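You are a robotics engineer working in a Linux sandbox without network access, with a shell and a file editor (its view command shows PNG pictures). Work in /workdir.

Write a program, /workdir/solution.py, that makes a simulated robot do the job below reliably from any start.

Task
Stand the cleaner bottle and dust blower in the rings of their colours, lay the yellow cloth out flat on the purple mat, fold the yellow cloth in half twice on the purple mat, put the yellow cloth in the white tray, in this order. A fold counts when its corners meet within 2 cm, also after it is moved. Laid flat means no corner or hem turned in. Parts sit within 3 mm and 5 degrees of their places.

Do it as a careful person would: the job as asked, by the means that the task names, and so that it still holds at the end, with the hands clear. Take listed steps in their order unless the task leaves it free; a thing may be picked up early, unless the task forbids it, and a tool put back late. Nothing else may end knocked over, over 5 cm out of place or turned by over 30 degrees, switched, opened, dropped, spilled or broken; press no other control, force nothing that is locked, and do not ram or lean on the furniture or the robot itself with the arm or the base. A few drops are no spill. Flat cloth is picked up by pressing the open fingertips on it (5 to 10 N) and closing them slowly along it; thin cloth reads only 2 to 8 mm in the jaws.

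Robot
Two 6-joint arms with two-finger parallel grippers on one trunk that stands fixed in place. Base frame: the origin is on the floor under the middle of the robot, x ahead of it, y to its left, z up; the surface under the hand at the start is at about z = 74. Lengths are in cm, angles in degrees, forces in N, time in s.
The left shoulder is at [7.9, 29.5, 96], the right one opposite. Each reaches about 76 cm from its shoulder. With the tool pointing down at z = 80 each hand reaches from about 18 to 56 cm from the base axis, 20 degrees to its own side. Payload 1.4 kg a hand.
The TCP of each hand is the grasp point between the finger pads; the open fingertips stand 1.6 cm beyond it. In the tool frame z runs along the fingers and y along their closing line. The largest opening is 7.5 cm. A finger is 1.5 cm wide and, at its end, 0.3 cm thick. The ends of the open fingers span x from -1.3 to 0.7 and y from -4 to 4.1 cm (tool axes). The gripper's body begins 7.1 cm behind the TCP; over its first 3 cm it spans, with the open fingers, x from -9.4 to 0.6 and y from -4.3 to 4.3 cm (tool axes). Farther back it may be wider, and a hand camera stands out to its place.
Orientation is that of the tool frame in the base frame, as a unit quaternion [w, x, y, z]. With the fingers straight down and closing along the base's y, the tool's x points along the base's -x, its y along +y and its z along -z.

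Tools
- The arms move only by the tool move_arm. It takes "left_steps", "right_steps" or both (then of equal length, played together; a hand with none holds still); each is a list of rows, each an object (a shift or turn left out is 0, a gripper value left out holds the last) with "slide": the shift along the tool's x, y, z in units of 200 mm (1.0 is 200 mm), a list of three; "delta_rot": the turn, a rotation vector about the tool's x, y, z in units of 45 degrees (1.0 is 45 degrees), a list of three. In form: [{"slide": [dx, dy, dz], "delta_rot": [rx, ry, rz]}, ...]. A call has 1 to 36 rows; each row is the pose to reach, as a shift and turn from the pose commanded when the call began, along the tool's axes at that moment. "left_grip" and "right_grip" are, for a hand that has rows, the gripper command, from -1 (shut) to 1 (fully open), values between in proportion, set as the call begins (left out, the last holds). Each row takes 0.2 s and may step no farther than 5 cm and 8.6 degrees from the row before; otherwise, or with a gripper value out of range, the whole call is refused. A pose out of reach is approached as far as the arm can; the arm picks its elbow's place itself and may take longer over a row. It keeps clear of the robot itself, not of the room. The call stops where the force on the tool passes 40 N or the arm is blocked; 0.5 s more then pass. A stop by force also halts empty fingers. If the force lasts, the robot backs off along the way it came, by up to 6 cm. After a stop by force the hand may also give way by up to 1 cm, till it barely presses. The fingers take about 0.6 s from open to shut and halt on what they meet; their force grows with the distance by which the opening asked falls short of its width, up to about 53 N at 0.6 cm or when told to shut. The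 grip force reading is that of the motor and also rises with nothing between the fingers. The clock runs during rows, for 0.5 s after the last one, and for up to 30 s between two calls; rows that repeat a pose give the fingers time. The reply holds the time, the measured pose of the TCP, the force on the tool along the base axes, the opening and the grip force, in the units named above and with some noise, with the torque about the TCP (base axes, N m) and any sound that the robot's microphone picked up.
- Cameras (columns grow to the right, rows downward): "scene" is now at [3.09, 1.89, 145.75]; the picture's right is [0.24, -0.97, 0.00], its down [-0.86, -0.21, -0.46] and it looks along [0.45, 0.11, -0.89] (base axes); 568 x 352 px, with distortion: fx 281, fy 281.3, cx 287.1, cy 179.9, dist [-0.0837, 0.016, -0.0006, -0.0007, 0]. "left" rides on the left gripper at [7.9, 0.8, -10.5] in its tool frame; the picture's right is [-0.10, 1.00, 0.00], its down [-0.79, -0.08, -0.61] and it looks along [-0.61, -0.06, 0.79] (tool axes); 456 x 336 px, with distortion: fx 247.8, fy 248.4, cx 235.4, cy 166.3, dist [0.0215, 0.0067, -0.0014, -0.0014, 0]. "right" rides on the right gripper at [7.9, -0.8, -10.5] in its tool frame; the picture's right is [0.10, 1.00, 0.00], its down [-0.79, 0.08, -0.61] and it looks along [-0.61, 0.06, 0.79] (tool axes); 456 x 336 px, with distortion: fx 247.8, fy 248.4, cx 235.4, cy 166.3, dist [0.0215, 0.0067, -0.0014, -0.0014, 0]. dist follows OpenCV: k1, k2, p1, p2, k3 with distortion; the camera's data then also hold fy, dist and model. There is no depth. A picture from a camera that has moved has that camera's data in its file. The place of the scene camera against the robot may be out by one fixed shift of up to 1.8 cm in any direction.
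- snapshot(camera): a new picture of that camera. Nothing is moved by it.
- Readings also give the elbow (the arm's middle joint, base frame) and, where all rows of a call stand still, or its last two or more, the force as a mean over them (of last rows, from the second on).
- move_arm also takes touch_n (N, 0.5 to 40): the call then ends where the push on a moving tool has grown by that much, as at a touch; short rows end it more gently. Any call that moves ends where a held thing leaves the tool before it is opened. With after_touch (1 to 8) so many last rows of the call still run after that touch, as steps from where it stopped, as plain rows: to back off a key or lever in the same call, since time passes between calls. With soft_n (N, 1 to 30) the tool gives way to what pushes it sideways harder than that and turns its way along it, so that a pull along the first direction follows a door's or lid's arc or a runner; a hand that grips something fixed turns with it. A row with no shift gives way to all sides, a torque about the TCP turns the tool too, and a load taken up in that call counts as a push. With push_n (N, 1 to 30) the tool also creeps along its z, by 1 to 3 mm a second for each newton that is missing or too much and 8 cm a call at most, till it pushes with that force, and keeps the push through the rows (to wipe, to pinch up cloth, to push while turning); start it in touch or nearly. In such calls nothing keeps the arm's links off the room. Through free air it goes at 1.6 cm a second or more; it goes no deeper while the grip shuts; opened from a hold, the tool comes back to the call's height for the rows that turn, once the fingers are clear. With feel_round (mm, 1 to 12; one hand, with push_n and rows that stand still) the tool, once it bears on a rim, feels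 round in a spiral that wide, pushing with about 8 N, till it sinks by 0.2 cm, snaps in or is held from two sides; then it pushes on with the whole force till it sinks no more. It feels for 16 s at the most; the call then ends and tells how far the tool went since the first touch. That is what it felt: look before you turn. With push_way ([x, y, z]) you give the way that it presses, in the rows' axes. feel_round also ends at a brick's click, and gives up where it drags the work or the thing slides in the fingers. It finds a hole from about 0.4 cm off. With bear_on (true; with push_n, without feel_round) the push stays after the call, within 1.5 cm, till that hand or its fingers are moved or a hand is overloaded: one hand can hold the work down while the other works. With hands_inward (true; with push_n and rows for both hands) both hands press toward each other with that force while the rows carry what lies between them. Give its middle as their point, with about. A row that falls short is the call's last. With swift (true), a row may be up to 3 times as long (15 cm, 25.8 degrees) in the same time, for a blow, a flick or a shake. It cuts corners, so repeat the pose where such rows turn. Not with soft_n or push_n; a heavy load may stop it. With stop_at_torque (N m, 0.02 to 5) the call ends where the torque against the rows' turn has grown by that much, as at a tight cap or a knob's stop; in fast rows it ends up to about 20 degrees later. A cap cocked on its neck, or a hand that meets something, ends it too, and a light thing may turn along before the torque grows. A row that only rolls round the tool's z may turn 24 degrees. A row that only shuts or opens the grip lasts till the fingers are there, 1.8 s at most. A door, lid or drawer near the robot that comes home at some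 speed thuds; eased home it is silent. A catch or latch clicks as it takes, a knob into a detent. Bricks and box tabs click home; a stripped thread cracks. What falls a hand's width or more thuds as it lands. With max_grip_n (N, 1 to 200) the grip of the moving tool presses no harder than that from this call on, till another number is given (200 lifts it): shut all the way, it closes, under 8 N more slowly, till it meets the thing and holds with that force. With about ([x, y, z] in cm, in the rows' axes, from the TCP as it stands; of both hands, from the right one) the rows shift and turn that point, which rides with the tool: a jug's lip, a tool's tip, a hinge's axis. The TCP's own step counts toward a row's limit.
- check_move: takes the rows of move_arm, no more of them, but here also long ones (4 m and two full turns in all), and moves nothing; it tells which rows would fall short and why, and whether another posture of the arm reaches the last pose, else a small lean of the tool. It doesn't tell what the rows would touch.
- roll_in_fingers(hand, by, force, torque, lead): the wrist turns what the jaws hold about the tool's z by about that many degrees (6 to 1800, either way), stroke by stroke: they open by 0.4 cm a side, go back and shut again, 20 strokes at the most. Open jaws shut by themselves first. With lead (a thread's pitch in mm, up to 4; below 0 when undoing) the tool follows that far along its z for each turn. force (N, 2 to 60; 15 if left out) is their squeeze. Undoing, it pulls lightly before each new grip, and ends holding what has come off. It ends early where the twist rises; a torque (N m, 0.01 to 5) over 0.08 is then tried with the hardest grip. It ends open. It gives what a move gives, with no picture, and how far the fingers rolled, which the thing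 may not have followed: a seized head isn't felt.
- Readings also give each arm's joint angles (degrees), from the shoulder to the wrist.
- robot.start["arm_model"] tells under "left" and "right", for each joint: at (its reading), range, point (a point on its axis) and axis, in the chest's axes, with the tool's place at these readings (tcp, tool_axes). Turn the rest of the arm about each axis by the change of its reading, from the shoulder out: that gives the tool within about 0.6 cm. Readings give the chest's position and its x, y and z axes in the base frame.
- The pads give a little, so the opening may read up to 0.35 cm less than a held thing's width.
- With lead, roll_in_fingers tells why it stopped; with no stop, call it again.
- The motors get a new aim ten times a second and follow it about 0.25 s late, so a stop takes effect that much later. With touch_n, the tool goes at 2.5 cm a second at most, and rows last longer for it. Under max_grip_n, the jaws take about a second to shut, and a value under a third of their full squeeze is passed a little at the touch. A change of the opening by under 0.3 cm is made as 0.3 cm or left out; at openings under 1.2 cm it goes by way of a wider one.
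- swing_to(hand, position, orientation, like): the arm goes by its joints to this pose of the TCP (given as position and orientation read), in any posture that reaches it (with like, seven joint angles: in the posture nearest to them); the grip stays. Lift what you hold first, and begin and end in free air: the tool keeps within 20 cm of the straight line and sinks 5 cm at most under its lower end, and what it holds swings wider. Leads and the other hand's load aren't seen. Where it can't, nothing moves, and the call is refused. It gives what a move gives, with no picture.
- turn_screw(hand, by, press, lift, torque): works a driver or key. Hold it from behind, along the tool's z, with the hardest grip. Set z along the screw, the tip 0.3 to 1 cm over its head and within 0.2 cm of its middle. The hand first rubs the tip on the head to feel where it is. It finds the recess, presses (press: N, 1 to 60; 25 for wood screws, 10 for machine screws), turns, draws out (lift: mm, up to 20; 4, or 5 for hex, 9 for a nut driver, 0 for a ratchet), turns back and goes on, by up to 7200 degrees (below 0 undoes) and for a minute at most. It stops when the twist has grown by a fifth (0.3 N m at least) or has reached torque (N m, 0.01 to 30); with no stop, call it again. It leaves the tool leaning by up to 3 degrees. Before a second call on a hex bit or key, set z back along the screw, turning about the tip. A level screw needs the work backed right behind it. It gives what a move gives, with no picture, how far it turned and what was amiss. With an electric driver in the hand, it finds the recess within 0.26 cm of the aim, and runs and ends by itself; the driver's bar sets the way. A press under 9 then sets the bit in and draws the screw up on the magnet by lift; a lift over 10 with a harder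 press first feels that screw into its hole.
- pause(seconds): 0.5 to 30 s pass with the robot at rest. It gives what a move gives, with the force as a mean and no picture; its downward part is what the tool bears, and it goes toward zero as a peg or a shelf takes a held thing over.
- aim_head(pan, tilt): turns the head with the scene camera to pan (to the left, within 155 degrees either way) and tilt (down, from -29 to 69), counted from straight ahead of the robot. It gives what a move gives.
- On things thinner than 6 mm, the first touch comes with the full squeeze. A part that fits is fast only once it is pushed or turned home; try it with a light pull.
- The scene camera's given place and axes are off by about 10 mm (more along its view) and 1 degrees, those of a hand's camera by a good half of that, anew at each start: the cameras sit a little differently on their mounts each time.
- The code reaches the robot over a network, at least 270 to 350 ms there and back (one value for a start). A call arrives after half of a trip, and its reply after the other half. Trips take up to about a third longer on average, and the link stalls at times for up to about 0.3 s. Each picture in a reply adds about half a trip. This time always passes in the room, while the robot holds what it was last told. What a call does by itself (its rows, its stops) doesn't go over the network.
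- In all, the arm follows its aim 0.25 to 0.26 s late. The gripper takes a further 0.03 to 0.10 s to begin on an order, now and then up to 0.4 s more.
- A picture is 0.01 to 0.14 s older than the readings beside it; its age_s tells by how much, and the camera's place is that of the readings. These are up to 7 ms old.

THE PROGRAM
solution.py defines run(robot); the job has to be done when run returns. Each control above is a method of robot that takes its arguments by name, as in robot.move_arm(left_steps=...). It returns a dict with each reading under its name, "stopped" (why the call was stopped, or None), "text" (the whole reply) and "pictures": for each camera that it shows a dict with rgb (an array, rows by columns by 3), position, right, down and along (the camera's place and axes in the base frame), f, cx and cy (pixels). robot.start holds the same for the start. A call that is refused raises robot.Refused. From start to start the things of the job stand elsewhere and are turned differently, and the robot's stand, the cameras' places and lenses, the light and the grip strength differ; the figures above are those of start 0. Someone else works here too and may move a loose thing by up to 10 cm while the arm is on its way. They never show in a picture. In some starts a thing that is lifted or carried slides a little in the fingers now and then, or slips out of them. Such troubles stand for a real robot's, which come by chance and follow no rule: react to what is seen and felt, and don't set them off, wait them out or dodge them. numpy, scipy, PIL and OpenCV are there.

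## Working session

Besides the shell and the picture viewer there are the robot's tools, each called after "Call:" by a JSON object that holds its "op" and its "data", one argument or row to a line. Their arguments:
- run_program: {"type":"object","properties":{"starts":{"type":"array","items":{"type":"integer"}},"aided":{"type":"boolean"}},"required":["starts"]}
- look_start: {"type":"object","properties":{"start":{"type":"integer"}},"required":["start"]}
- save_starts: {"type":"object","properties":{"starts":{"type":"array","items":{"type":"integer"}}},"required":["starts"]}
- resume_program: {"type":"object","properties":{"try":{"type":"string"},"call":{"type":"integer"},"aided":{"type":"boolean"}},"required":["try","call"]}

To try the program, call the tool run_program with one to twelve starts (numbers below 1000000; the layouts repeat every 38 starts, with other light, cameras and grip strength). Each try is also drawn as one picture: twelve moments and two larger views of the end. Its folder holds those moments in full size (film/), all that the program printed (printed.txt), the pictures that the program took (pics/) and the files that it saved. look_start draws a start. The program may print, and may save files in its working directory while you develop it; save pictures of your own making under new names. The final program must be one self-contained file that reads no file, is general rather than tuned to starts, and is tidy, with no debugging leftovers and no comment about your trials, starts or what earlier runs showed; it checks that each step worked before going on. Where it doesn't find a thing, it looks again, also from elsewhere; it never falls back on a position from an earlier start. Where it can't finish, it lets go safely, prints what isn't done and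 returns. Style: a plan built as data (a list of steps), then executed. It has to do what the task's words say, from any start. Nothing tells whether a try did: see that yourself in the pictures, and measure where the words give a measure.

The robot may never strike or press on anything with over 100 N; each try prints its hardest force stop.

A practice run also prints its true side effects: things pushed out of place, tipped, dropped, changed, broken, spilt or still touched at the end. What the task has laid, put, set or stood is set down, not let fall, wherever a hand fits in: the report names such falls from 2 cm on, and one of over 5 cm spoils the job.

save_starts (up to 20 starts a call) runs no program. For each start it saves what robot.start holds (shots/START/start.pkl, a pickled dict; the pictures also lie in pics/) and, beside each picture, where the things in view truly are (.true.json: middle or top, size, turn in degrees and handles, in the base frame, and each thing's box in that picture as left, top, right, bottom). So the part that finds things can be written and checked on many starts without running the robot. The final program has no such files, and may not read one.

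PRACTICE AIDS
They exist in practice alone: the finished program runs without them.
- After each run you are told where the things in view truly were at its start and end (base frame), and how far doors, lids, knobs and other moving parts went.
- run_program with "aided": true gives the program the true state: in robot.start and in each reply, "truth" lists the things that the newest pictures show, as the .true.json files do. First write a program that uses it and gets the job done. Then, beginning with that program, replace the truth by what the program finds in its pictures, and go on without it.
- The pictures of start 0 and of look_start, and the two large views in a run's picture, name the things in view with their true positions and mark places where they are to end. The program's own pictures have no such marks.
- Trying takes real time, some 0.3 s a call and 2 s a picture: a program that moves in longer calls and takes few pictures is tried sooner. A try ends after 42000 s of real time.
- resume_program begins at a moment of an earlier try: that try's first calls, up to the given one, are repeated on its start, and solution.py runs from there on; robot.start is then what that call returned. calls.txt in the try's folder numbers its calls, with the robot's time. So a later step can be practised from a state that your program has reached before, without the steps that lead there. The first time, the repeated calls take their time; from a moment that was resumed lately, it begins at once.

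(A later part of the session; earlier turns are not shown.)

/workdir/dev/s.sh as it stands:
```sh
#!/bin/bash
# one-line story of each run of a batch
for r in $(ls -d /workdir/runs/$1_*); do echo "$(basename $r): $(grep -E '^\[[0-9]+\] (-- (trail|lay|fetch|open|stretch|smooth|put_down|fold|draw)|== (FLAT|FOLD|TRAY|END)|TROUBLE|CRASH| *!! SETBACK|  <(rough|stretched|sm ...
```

```bash
cd /workdir && grep -n "CLOTH_SPOT\|COMPARTMENT\|TRAY_FLOOR\|TRAY_RIM" src/*.py | cut -c1-200; grep -n "class Trouble" -B2 -A8 src/*.py; sed -n 1,30p src/10_geometry.py; cat dev/mock.py | cut -c1-220
```

```text
src/40_things.py:182:TRAY_FLOOR, TRAY_RIM = 0.4, 2.8                 # over the table
src/40_things.py:184:CLOTH_SPOT = (-3.8, 0.0)                        # the middle of the large compartment
src/40_things.py:185:COMPARTMENT = 24.6                              # its depth and width
src/40_things.py:200:            inside, outside = (sample(pale, view.project(at(middles[:, None] + (rim + side * band * out) @ frame.T, table + TRAY_RIM)))
src/60_job.py:50:    def in_tray(self, spot, height=TRAY_FLOOR):
src/60_job.py:64:            gaps.append(box_distance(np.c_[walls - 0.3, height - TRAY_RIM - 0.8]))
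src/85_fold.py:158:        middle, yaw = self.worker.in_tray(CLOTH_SPOT), self.worker.tray[1]
src/85_fold.py:159:        quad = Quad(Sheet(self.worker.overview(), self.survey, TRAY_FLOOR + 0.4), yaw)
src/85_fold.py:160:        inside = np.abs((quad.corners - middle[:2]) @ turn([0, 0, yaw])[:2, :2]).max() < COMPARTMENT / 2 + 0.5
src/85_fold.py:187:        way += [(worker.in_tray((CLOTH_SPOT[0], aside), height), self.leading(last + askew, tilt))
src/10_geometry.py-20-
src/10_geometry.py-21-
src/10_geometry.py:22:class Trouble(Exception):
src/10_geometry.py-23-    """A step cannot be finished."""
src/10_geometry.py-24-
src/10_geometry.py-25-
src/10_geometry.py-26-class Setback(Exception):
src/10_geometry.py-27-    """One attempt at a step has failed."""
src/10_geometry.py-28-
src/10_geometry.py-29-
src/10_geometry.py-30-# ---------------------------------------------------------------- geometry
import collections
import itertools
import math

import cv2
import numpy as np
from scipy.spatial.transform import Rotation

HANDS = ("left", "right")
SIGN = {"left": 1, "right": -1}
UP = np.array([0.0, 0.0, 1.0])
FINGERS_DOWN = np.diag([-1.0, 1.0, -1.0])
TIP = 1.6             # the fingertips stand this far beyond the TCP
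JAWS = 7.5            # largest opening

# Hue and its leeway, range of saturation, range of brightness.
COLOURS = {"purple": (266, 30, (0.2, 1), (0.1, 1)), "yellow": (48, 17, (0.28, 1), (0.06, 1)),
           "red": (2, 20, (0.4, 1), (0.08, 1)), "blue": (214, 21, (0.33, 1), (0.1, 1)),
           "pale": (0, 180, (0, 0.27), (0.25, 1)), "black": (0, 180, (0, 1), (0, 0.27))}


class Trouble(Exception):
    """A step cannot be finished."""


class Setback(Exception):
    """One attempt at a step has failed."""


# ---------------------------------------------------------------- geometry
# kinematic stand-in for the robot with a painted cloth: finds crashes and tight spots in the cloth steps
exec(open('/workdir/dev/lib.py').read())
class Mock:
    class Refused(Exception): pass
    def __init__(s,n):
        s.start,s.T=start(n); s.pose={h:Arm(h,s.start).read for h in HANDS}; s.gap={h:7.5 for h in HANDS}; s.t=0; s.poly=None
        s.mount={}
        for h in HANDS:
            v=View(s.start['pictures'][h]); s.mount[h]=((v.position-s.pose[h][0])@s.pose[h][1], s.pose[h][1].T@v.axes)
    def reply(s):
        r={'stopped':None,'t':s.t}
        for h in HANDS:
            x,y,z,w=Rotation.from_matrix(s.pose[h][1]).as_quat(); r.update({h+'_position':s.pose[h][0],h+'_orientation':[w,x,y,z],h+'_finger_gap':s.gap[h],h+'_ft_force':[0,0,0]})
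        return r
    def move_arm(s,**k):
        w=s.w; rows={}
        for h in HANDS:
            if h+'_steps' in k:
                p,a=w.arms[h].told; rows[h]=[(p+a@np.array(r.get('slide',[0,0,0]))*20,a@turn(np.array(r.get('delta_rot',[0,0,0]))*45)) for r in k[h+'_steps']]
                if h+'_grip' in k: s.gap[h]=max(.25,(k[h+'_grip']+1)*3.75)
        n=len(next(iter(rows.values()))); s.t+=n*.2+.9
        import sys; f=sys._getframe(1); names=[]
        while f: names.append(f.f_code.co_name); f=f.f_back
        name='<'.join(x for x in names if x not in('call','move','sweep','carry','<module>','travel','run_all'))
        worst={}
        for i in range(n):
            for h in rows: s.pose[h]=rows[h][i]
            room=room_between(*[w.arms[h].balls(s.pose[h]) for h in HANDS]); worst['room']=min(worst.get('room',(99,)),(room-4,i))
            for h in rows:
                b=hand_balls(s.gap[h]); pts=s.pose[h][0]+b[:,:3]@s.pose[h][1].T
                worst[h+' free']=min(worst.get(h+' free',(99,)),((w.free_space(pts,None)-b[:,3]).min()-1,i))
                worst[h+' table']=min(worst.get(h+' table',(99,)),((pts[:,2]-74-b[:,3])[b[:,2]<-3].min(),i))
                worst[h+' slack']=min(worst.get(h+' slack',(99,)),(w.arms[h].slack(s.pose[h])/4-.5,i))
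        bad={k:'%.1f@%d/%d'%(v[0],v[1],n) for k,v in worst.items() if v[0]<0}
        if bad: print('    ',name,bad)
        if 'push_n' in k:
            for h in rows: p,a=s.pose[h]; s.pose[h]=at(p,74-TIP*a[2,2]+abs(a[2,1])*(s.gap[h]/2+.3)),a
        return s.reply()
    def aim_head(s,**k): return s.reply()
    def snapshot(s,camera):
        pic=dict(s.start['pictures'][camera])
        if camera in HANDS:
            p,a=s.pose[camera]; pos,ax=p+a@s.mount[camera][0],a@s.mount[camera][1]
        else: pos=np.array(pic['position']); ax=turn([0,0,bearing(s.w.survey.from_mat([0,3]))])@turn([0,60,0])@np.array([[0,0,1],[-1,0,0],[0,-1,0.]])
        pic.update(position=pos,right=ax[:,0],down=ax[:,1],along=ax[:,2]); v=View(pic)
        im=np.zeros(pic['rgb'].shape,np.uint8); im[:]=(100,60,170)
        P=s.poly() if callable(s.poly) else s.poly
        P=np.vstack([np.linspace(a,b,30) for a,b in zip(P,np.roll(P,-1,0))]); P=at(P,74.2); P=P[(P-pos)@ax[:,2]>3]
        cv2.fillPoly(im,[np.round(v.project(P)*8).astype(np.int32)],(200,160,20),cv2.LINE_AA,3); pic['rgb']=im
        return dict(s.reply(),pictures={camera:pic})
def run_all(n):
    r=Mock(n); w=r.w=Worker(r); T=r.T; yaw=-45 if n==14 else 0
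    w.survey.state[33:36]=*T['mat_top']['top'][:2],yaw
    tr=T.get('tray') or T.get('tray_top'); w.tray=(np.array((tr.get('centre') or tr['top'])[:2]),yaw); w.locate_tray=lambda v:True
    for t in RINGS: w.poses[t]=w.in_tray(RING_SPOTS[t]),np.eye(3)
    print('start',n,'mat',w.survey.mat_middle,'tray',w.survey.to_mat(w.tray[0]))
    for h in HANDS: r.pose[h]=w.parked(h); w.arms[h].take(r.reply()); w.arms[h].told=w.arms[h].read
    d=Spreader(w); f=Folder(w); r.poly=np.array([[30,-10],[40,-10],[40,0],[30,0.]]); d.survey_bench()
    print('   reach',d.within_reach(),[round(float(length(d.spot(45,g*SIDE/2)-w.arms[h].linkage.base))) for h,g in SIGN.items()])
    box=lambda x0,x1,y0,y1: np.array([d.spot(*p) for p in ((x0,y0),(x1,y0),(x1,y1),(x0,y1))])
    def step(name,fn):
        try: t=r.t; fn(); print('  ',name,'ok %.0fs'%(r.t-t))
        except Setback as e: print('  ',name,'SETBACK',e); d.put_down(); f.put_down()
    def hook(obj,name,poly):
        old=getattr(obj,name)
        def g(*a,**k): x=old(*a,**k); r.poly=poly; return x
        setattr(obj,name,g)
    def rect(c,way,dp,wd): return np.array([c+x*dp/2*heading(yaw+way)+y*wd/2*heading(yaw+way+90) for x,y in ((-1,-1),(1,-1),(1,1),(-1,1))])
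    if 'S' in MODE:
        r.poly=np.array([w.survey.from_mat(p) for p in ((-20,-42),(-3,-40),(0,-28),(-18,-26))])
        hook(d,'trail',lambda:np.array([d.place_of('right')+x*unit(d.spot(38,14)-d.place_of('right') if n!=28 else heading(130))+y*left_of(heading(90 if n!=28 else 130)) for x,y in ((-3,0),(30,-10),(46,0),(30,10))]) if n
        old_trail=d.trail
        def trail():
            old_trail(); r.poly=r.poly()
        d.trail=trail
        shapes=[rect(d.spot(45,0),-10,33,35),np.array([d.spot(*p) for p in ((30,-12),(63,-17),(60,12),(45,14))])]; old_rough=d.lay_roughly
        def rough(): old_rough(); r.poly=shapes.pop() if len(shapes)>1 else shapes[0]
        d.lay_roughly=rough; hook(d,'lay',rect(d.spot(45,0),0,26,35))
        step('open_out',lambda:d.open_out(d.survey_bench(),0))
        for rot in (0,-25):
            for way in (-1,1):
                r.poly=rect(d.spot(45,0),rot,35,35)
                step('lay %d %d'%(rot,way),lambda:d.lay_by_hem(d.survey_bench(),[-way]*3) or print('   no hem'))
    if 'M' in MODE:
        r.poly=rect(d.spot(45,0),0,35,35)
        for name,places in (('stretch',(NEAR,FAR,LEFT,RIGHT)),('smooth',range(4))):
            for place in places: step('%s %s'%(name,place),lambda:getattr(d,name)(Quad(d.survey_bench(),0),place) or print('   not reached'))
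    if 'F' in MODE:
        r.poly=rect(d.spot(45,0),0,35.4,35.4); print('   flat',d.is_flat(d.survey_bench()))
        old=f.fold
        def fold(ahead,end,way,ru,tilt):
            old(ahead,end,way,ru,tilt); r.poly=rect(end-7.6*way,bearing(way)-yaw,17.7,35.4 if tilt==0 else 17.7)
        f.fold=fold; hm=f.hem_misses; answers=[0,-1,1]
        def misses(*a): hm(*a); return dict.fromkeys(HANDS,answers.pop())
        f.hem_misses=misses; eo=Sheet.edge_offset; Sheet.edge_offset=lambda s,p,i,r,*a: 1 if r==5 else eo(s,p,i,r,*a)
        step('fold1',f.fold_once); step('fold2',f.fold_twice)
        hook(f,'scoop',rect(w.in_tray(CLOTH_SPOT)[:2],0,17.7,17.7)); step('tray',f.draw_into_tray)
    if 'T' in MODE:
        r.poly=rect(w.in_tray(CLOTH_SPOT)[:2],0,17.7,17.7); step('fetch',lambda:d.open_out(d.survey_bench(),0))
    w.park()
MODE=sys.argv[1]
for n in sys.argv[2:]: run_all(int(n))
```

```bash
cd /workdir && bash dev/s.sh 149 420; for r in runs/149_*; do echo $(basename $r) $(grep -E "== stood dust|== FLAT|-- fold_twice|-- draw_into|== END" $r/dbg.txt | grep -oE "t=[0-9]+" | uniq | tr '\n' ' '); done; grep -E "^\[[0-9]+\] -- " runs/149_start8/dbg.txt | grep -oE "\-\- [a-z_]+|t=[0-9]+" | tr '\n' ' '
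```

```text
149_start1: OPEN T T T R =0.60@172 R =0.57@187 T R =0.76@212 R =0.75@227 == END 
149_start10: OPEN T T T R =0.58@154 Z-[8.00F] s30 =0.94@201 s21 =0.95@221 s23 =0.97@244 s30 =0.99@264 s21 =1.00@286 s23 =0.99@308 == FLAT fold_once fold_twice draw_into_tray !!did not come along carry<g<carry<draw_into_tray put_down == END 
149_start12: OPEN T T R =0.30@147 T R =0.44@166 R =0.85@181 Z-[8.00F] s30 =0.97@226 s23 =1.00@248 == FLAT fold_once fold_twice !!did not come along carry<g<carry<pinch_ridge put_down == END 
149_start15: OPEN T T R =0.75@153 R =0.80@168 Z-[8.00F] s30 =0.99@214 == FLAT fold_once fold_twice draw_into_tray == TRAY True max 3.72 (1.3 0.4 2.2) (0.6 1.2 1.1) (-0.6 0.1 0.5) (-1.2 -1.8 0.5) == END 
149_start16: OPEN T T R =0.68@147 Z-[8.00F] s30 =0.65@191 s21 =0.65@211 s30 =0.99@228 == FLAT fold_once fold_twice draw_into_tray == TRAY True max 2.22 (0.6 -0.7 0.9) (-0.9 1.0 0.8) (0.6 0.3 0.5) (-0.4 -0.6 0.5) == END 
149_start2: OPEN T T R =0.67@141 Z-[8.00F] s30 =0.56@185 OPEN T T R =0.75@235 == END 
149_start21: OPEN T T R =0.66@163 Z-[8.00F] s30 =0.95@208 s21 =0.99@227 == FLAT fold_once fold_twice draw_into_tray == TRAY False max 1.51 (-0.0 -0.7 1.2) (0.9 0.5 1.2) (-0.4 -0.0 1.1) (-0.5 0.3 0.5) !!does not lie folded in the tray draw_into_tray<g<run<run put_down == END 
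149_start27: OPEN T T R =0.71@141 Z-[8.00F] s30 =0.92@185 s01 =0.98@204 == FLAT fold_once fold_twice !!does not lie folded twice on the mat lying<lying<lying<fold_twice put_down == END 
149_start3: OPEN T T R =0.67@147 R =0.84@162 Z-[8.00F] s30 =0.84@207 s21 =0.89@227 s01 =0.97@250 == FLAT fold_once fold_twice draw_into_tray == TRAY True max 4.12 (0.4 -0.2 1.7) (0.7 2.0 0.7) (-0.0 -0.1 0.5) (-1.1 -1.7 0.5) == END 
149_start34: OPEN T T R =0.72@140 Z-[8.00F] s30 =0.84@185 s01 NOT REACHED s30 =0.85@206 Z-[8.00F] s30 =0.81@245 s21 =0.90@263 s30 =0.98@282 s21 =0.97@302 s30 =0.98@319 s23 =0.98@337 == END 
149_start5: OPEN T T R =0.84@166 Z-[8.00F] s30 =1.00@211 == FLAT fold_once fold_twice draw_into_tray == TRAY True max 0.99 (-0.1 0.4 1.4) (-0.1 -0.4 0.9) (-0.1 -0.1 0.6) (0.3 0.2 0.5) == END 
149_start8: OPEN T T R =0.64@157 R =0.79@171 Z-[8.00F] s30 =0.98@216 s23 =1.00@239 == FLAT fold_once fold_twice draw_into_tray == TRAY True max 1.12 (0.3 -0.1 1.7) (-0.3 -0.0 1.0) (-0.2 0.1 0.8) (0.2 0.1 0.6) == END 
149_start1 t=174 t=531
149_start10 t=160 t=638 t=770 t=850 t=893
149_start12 t=168 t=541 t=782 t=844
149_start15 t=175 t=450 t=649 t=717 t=762
149_start16 t=172 t=481 t=616 t=735 t=785
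149_start2 t=166 t=556
149_start21 t=204 t=476 t=643 t=792 t=844
149_start27 t=162 t=437 t=529 t=599
149_start3 t=165 t=523 t=659 t=755 t=803
149_start34 t=168 t=707
149_start5 t=199 t=436 t=570 t=643 t=692
149_start8 t=167 t=493 t=624 t=690 t=740
-- locate t=66 -- pick -- set_down -- locate t=130 -- pick -- set_down -- open_out t=176 -- trail t=194 -- trail t=256 -- lay_roughly t=290 -- lay_roughly t=330 -- lay t=389 -- stretch t=446 -- stretch t=484 -- fold_once t=493 -- fold_twice t=624 -- draw_into_tray t=690 grep: warning: stray \ before -
```

```bash
cd /workdir && cat src/70_stand.py
```

```text
class Stander:
    """Stands the bottle and the blower in their rings."""

    def __init__(self, worker):
        self.worker = worker
        self.rig, self.survey, self.poses = worker.rig, worker.survey, worker.poses

    def on_bench(self, point):
        x, y = self.survey.to_mat(point)
        return abs(x) < MAT[0] / 2 + 1 and abs(y) < 56

    def ring_spot(self, thing):
        return self.worker.in_tray(RING_SPOTS[thing])

    def spot_in(self, views, thing):
        """Looks for a thing all over some pictures and notes its pose."""
        for view in views:
            RINGS[thing].blot(view, (self.ring_spot(thing), np.eye(3)), 1.0 if len(views) == 1 else 0.2)
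        score, pose = thing.find(views, self.worker.table, self.on_bench)
        if score < 0.18:
            return False
        standing = pose[1][2, 2] > 0.9
        self.poses[thing] = thing.fit(views[0], pose, [1, 1, 0.2, 0.5, 0.5, 0.5] if standing else [1, 1, 0.6, 6, 6, 10])[1]
        return True

    def watch(self, hand, target, across, thing):
        """Brings a hand's camera to where it sees a point well, and as nearly across a bearing as may be."""
        worker, arm = self.worker, self.worker.arms[hand]
        options = []
        for reach, swing, height in itertools.product(range(20, 71, 4), range(-50, 51, 10), (14, 19, 24)):
            position = at(arm.linkage.base + reach * heading(arm.bearing_to(target) + swing), worker.table + height)
            way = target - position
            pose = position, facing(bearing(way), math.degrees(math.atan2(length(way[:2]) + 12, 5 - way[2])) - 26)
            if arm.slack(pose) > 4:
                line = np.linspace(position + pose[1] @ self.survey.mounts[hand][0], target, 25)
                merit = 200 * abs(math.sin(math.radians(bearing(way) - across))) / max(length(line[0] - target), 30)
                options.append((merit + 2 * min(worker.margin(hand, [pose]), 1.5) + min(worker.free_space(line, thing).min(), 1), pose))
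        worker.travel(hand, max(options, key=lambda option: option[0])[1], opening=JAWS, hold=1)

    def search_for(self, thing):
        """Looks round with the hands' cameras for a thing that the head's camera does not see."""
        worker = self.worker
        for hand, arm in worker.arms.items():
            for reach, twist in ((30, 0), (30, 50), (42, 85), (30, -50), (42, -85)):
                way = arm.bearing_to(self.survey.mat_middle)
                worker.travel(hand, (at(arm.linkage.base + reach * heading(way), worker.table + 22), facing(way + twist, 5)))
                view = self.survey.look(hand)
                if self.spot_in([view], thing):
                    return view
            worker.park(hand)
        raise Trouble(f"the {thing.name} is not in sight")

    def locate(self, thing, in_doubt):
        """Finds the tray and both things; the one wanted also from the side if it may have fallen."""
        worker = self.worker
        view = worker.overview()
        if not worker.locate_tray(view) and not worker.tray:
            raise Trouble("the tray is not in sight")
        seen = {each: self.spot_in([view], each) for each in RINGS}
        if not seen[thing]:
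            view = self.search_for(thing)
            worker.park()
        base, frame = self.poses[thing]
        if in_doubt or frame[2, 2] < 0.9:
            hand, middle = HANDS[int(self.survey.to_mat(base)[1] < 0)], base + frame[:, 2] * thing.middle
            self.watch(hand, middle, bearing(middle - view.position), thing)
            self.spot_in([self.survey.look(hand), view], thing)
            worker.park()

    @staticmethod
    def way_in(grasp):
        """The far and the near pose on the way to a grasp, then the grasp."""
        return [shifted(grasp, grasp[1] @ back) for back in ([3.5, 0, -13], [2, 0, -4], [0, 0, 0])]

    @staticmethod
    def upright(hold, spot, yaw):
        """The tool's pose that stands a held thing on a spot."""
        axis = hold[1][:, 2]
        axes = facing(yaw, math.degrees(math.atan2(-axis[0], -axis[2])))
        axes = turn(np.degrees(np.cross(axes @ axis, UP))) @ axes
        return spot - axes @ hold[0], axes

    def best_setting(self, hand, thing, hold, spot):
        """Merit and yaw of the best way to stand a held thing on a spot."""
        options = []
        for twist in range(-90, 91, 15):
            yaw = self.worker.arms[hand].bearing_to(spot) + twist
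            pose = self.upright(hold, spot, yaw)
            margin = self.worker.margin(hand, self.way_in(pose) + [shifted(pose, 5 * UP)], thing)
            options.append((min(margin, 1.5) - 0.008 * abs(twist), yaw))
        return max(options)

    def grasps(self, hand, thing):
        """Ways to take a thing where it is, the best first: merit, the tool's pose and the hold that it gives."""
        base, frame = self.poses[thing]
        axis = frame[:, 2]
        point = base + axis * GRIP_LEVEL[thing]
        if axis[2] > 0.9:
            way = self.worker.arms[hand].bearing_to(point)
            styles = [(way + twist, lean, 0.008 * abs(twist) + 0.02 * abs(lean - 22))
                      for lean in (14, 22, 32, 44, 56, 64, 72) for twist in range(-90, 91, 15)]
        else:
            styles = [(bearing(axis) + twist, lean, 0) for twist in (0, 180) for lean in (-33, -22, -10, 10, 25, 35, 44)]
        options = []
        for yaw, lean, cost in styles:
            grasp = point, facing(yaw, lean)
            margin = self.worker.margin(hand, self.way_in(grasp) + [shifted(grasp, 5 * UP)], thing)
            options.append((min(margin, 1.5) - cost, grasp, ((base - point) @ grasp[1], grasp[1].T @ frame)))
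        return sorted(options, key=lambda option: -option[0])

    def free_spots(self, thing):
        """Places on the mat where a thing can be put down for a new grasp, those near its ring first."""
        spots = at(self.survey.from_mat(grid(18, 6) - [4, 0]), self.worker.table)
        spots = spots[self.worker.free_space(spots + 3 * UP, thing) > 8]
        return spots[np.argsort(length(spots - self.ring_spot(thing)))][::2]

    def plan(self, thing):
        """Hand, grasp and the spot to stand the thing on: None for its ring, if one grasp allows that."""
        options = {}
        for hand in HANDS:
            for merit, grasp, hold in self.grasps(hand, thing):
                if merit > -1.3:
                    options.setdefault((hand, round(math.atan2(hold[1][0, 2], hold[1][2, 2]), 1)), (merit, grasp, hold))
        standing = self.poses[thing][1][2, 2] > 0.9
        for spot in [None] * int(standing) + list(self.free_spots(thing)):
            plans = []
            for (hand, _), (merit, grasp, hold) in options.items():
                setting = self.best_setting(hand, thing, hold, self.ring_spot(thing) if spot is None else spot)[0]
                if setting > -0.3:
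                    plans.append((merit + setting, hand, grasp, spot))
            if plans:
                return max(plans, key=lambda plan: plan[0])[1:]
        return None

    def lay_anew(self, thing):
        """Lays a fallen thing down where a hand can take it so as to stand it up."""
        merit, grasp, hand = max(((*self.grasps(hand, thing)[0][:2], hand) for hand in HANDS), key=lambda option: option[0])
        if merit < -1.3:
            raise Trouble(f"no hand gets at the {thing.name}")
        hold = self.pick(hand, thing, grasp)
        if hold is None:
            return
        for spot in self.free_spots(thing)[::-1]:
            for twist in (80, -80, 120, -120, 40, -40, 0):
                pose = spot + thing.radius * UP, turn([0, 0, twist]) @ grasp[1]
                if self.worker.margin(hand, self.way_in(pose), load=(thing, hold)) > 1:
                    self.poses[thing] = pose[0] + pose[1] @ hold[0], pose[1] @ hold[1]
                    if self.plan(thing):
                        self.worker.travel(hand, shifted(pose, 4 * UP), (thing, hold), step=2.5)
                        self.rig.move({hand: shifted(pose, -0.3 * UP)}, step=0.5, touch_n=7)
                        return self.let_go(hand)
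        self.rig.move({hand: grasp}, step=0.5, touch_n=7)
        self.let_go(hand)
        raise Trouble(f"the {thing.name} cannot be stood up")

    def pick(self, hand, thing, grasp):
        """Goes to a thing, looking again on the way, and grips it; gives the hold, or None if that failed."""
        worker, arm = self.worker, self.worker.arms[hand]
        if not worker.travel(hand, self.way_in(grasp)[0], opening=JAWS, hold=1):
            return None
        standing = self.poses[thing][1][2, 2] > 0.9
        spread = [1, 1, 0.25, 1, 1, 1] if standing else [1, 1, 0.6, 6, 6, 10]
        for stage in (1, 2, 3):
            view = self.survey.look(hand)
            score, pose = thing.search(view, self.poses[thing], 3 if stage == 1 else 0.9, 0.3)
            share, pose = thing.fit(view, pose, spread)
            point = pose[0] + pose[1][:, 2] * GRIP_LEVEL[thing]
            if score < 0.2 or share < 0.4 or length(point - grasp[0]) > (4, 1.5, 1)[stage - 1]:
                self.rig.move({hand: self.way_in(grasp)[0]})
                return None
            self.poses[thing] = pose
            twist = 0 if standing else wrap(bearing(pose[1][:, 2]) - bearing(grasp[1][:, 1]) - 90, 180)
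            grasp = point, turn([0, 0, twist]) @ grasp[1]
            if not self.rig.move({hand: self.way_in(grasp)[min(stage, 2)]}, step=2, hold=1, exact=stage > 1):
                self.rig.move({hand: self.way_in(grasp)[0]})
                return None
        position, axes = arm.pose
        hold = (pose[0] - position) @ axes * [1, 0, 1], axes.T @ pose[1]
        self.rig.grip([hand], 0, max_grip_n=20)
        self.rig.grip([hand], 0)
        if not (self.holding(hand) and self.rig.move({hand: shifted(arm.goal, 5 * UP)}, step=1.5)):
            self.let_go(hand)
            return None
        return hold

    def holding(self, hand):
        return 2.5 < self.worker.arms[hand].gap < 5.4

    def let_go(self, hand):
        self.rig.grip([hand], JAWS)
        self.rig.move({hand: self.way_in(self.worker.arms[hand].goal)[1::-1]}, step=2, hold=1)

    def held_pose(self, hand, hold):
        position, axes = self.worker.arms[hand].pose
        return position + axes @ hold[0], axes @ hold[1]

    def see_hold(self, hand, views, thing, hold):
        """The hold as the hand's own picture and one from the side show it, and the shares of edges found.

        The thing may have slid or swung between the fingers. The second camera is put where it agrees with the first."""
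        own, side = views
        position, axes = self.worker.arms[hand].pose

        def swung(pose, hinge, angles):
            return [(position + change @ (pose[0] - position), change @ pose[1]) for change in turn(np.outer(angles, hinge))]

        held = self.held_pose(hand, hold)
        aside = HELD_ASIDE[thing].follow(side, swung(held, axes[:, 1], range(-48, 49, 6)), grid(6, 0.4) @ side.axes.T[:2])
        pitched = swung(held, axes[:, 1], turn_of(aside[1][1] @ held[1].T) @ axes[:, 1] + np.array([-3, 0, 3]))
        slides = np.array([-slide * aside[1][1][:, 2] + y * axes[:, 1] for slide in np.arange(-1.2, 4, 0.15) for y in (-0.2, 0, 0.2)])
        ahead = HELD_AHEAD[thing].follow(own, [pose for each in pitched for pose in swung(each, axes[:, 0], range(-12, 13, 2))], slides)
        base, frame = ahead[1]
        side.position = side.position + base - aside[1][0]
        self.pitches = np.round([turn_of(f @ held[1].T) @ axes[:, 1] for f in (aside[1][1], frame)])
        return ((base - position) @ axes, axes.T @ frame), [ahead[0], aside[0]]

    def sight(self, hand, thing, hold, spot=None):
        """The hold, and the place of the ring near a spot, as the cameras of both hands show them; None if they are in doubt."""
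        views = self.survey.look(hand), self.survey.look(other(hand))
        (hold, shares), miss = self.see_hold(hand, views, thing, hold), 0
        if spot is not None:
            ring, tops = RINGS[thing], []
            hull = HELD_AHEAD[thing].hull(self.held_pose(hand, hold))
            for view in views:
                view.mask_out(hull[hull[:, 2] > spot[2] + ring.height])
                share, (base, _) = ring.follow(view, [(spot, np.eye(3))], grid(3, 0.2) @ view.axes.T[:2])
                shares.append(share)
                tops.append(base + ring.height * UP)
            top, miss = crossing(views, tops)
            spot = top - ring.height * UP
        self.last = shares, miss
        return (hold, spot) if min(shares) > 0.3 and abs(miss) < 0.5 else None

    def lower(self, hand, hold, spot, yaw, rim):
        """Lowers the held thing till it bears on a spot or on a rim round it; gives how high its foot is then."""
        height = self.held_pose(hand, hold)[0][2] - spot[2]
        for touch in (5, 7, 8, 9):
            self.rig.move({hand: self.upright(hold, spot - 0.9 * UP, yaw)}, step=0.4, exact=touch == 5, touch_n=touch)
            before, height = height, self.held_pose(hand, hold)[0][2] - spot[2]
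            if height < 0.3 or abs(height - rim) < 0.5 or (touch > 5 and before - height < 0.25) or not self.holding(hand):
                break
        return height

    def set_down(self, hand, thing, hold, spot, in_ring):
        """Stands the held thing on a spot of the mat, or in its ring near that spot; gives whether it did, and the hold."""
        worker, arm = self.worker, self.worker.arms[hand]
        rim, yaw = RINGS[thing].height * in_ring, self.best_setting(hand, thing, hold, spot)[1]
        worker.travel(hand, self.upright(hold, spot + (rim + 2.5) * UP, yaw), (thing, hold), step=2.5, hold=1)
        self.watch(other(hand), spot + (rim / 2 + 0.5) * UP, yaw, thing)
        for attempt in range(12):
            if not self.holding(hand):
                break
            seen = self.sight(hand, thing, hold, spot if in_ring else None)
            if seen:
                hold, spot = seen[0], seen[1] if in_ring else spot
            if worker.margin(hand, [self.upright(hold, spot, yaw)], thing) < -0.7:
                break
            foot, frame = self.held_pose(hand, hold)
            height, off = foot[2] - spot[2], length(foot[:2] - spot[:2]) * in_ring
            if seen and off < 0.25 + 0.01 * attempt and length(frame[:2, 2]) < 0.06 and height < rim + 2.2:
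                height = self.lower(hand, hold, spot, yaw, rim)
                if height < 0.7 and self.holding(hand):
                    self.poses[thing] = spot, np.eye(3)
                    return True, hold
            if height < rim + 0.6:
                self.rig.move({hand: shifted(arm.goal, (rim + 1.4 - height) * UP)}, step=1)
            hover = rim + (1.2 if seen else 1.5 + attempt % 3)
            self.rig.move({hand: self.upright(hold, spot + hover * UP, yaw)}, step=0.7, hold=1, exact=True)
        self.rig.move({hand: shifted(arm.goal, 3 * UP)}, step=1)
        return False, hold

    def stands(self, view, thing):
        """Whether a picture shows the thing upright in its ring."""
        ring, shifts = RINGS[thing], grid(4, 0.2) @ view.axes.T[:2]
        share, pose = thing.follow(view, [(self.poses[thing][0], np.eye(3))], shifts)
        hull = thing.hull(pose)
        view.mask_out(hull[hull[:, 2] > pose[0][2] + ring.height])
        ring_share, seat = ring.follow(view, [pose], shifts / 2)
        self.last = share, ring_share, length(np.cross(seat[0] - pose[0], unit(seat[0] - view.position)))
        return min(share, ring_share) > 0.4 and length(np.cross(seat[0] - pose[0], unit(seat[0] - view.position))) < 0.6

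    def stand(self, thing):
        for attempt in range(10):
            self.locate(thing, attempt > 0)
            plan = self.plan(thing)
            if plan is None:
                self.lay_anew(thing)
                continue
            hand, grasp, spot = plan
            hold = self.pick(hand, thing, grasp)
            if hold is None:
                continue
            seated, hold = self.set_down(hand, thing, hold, self.ring_spot(thing), True) if spot is None else (False, hold)
            if not seated and self.holding(hand):
                self.worker.park(other(hand))
                spots = self.free_spots(thing) if spot is None else [spot]
                spot = max(spots, key=lambda spot: min(self.best_setting(hand, thing, hold, spot)[0], 1))
                if not self.set_down(hand, thing, hold, spot, False)[0]:
                    self.rig.move({hand: shifted(self.worker.arms[hand].goal, -10 * UP)}, step=0.5, touch_n=6)
            self.let_go(hand)
            if seated and all(self.stands(self.survey.look(each), thing) for each in HANDS):
                return
        raise Trouble(f"the {thing.name} does not stand in its ring")
```

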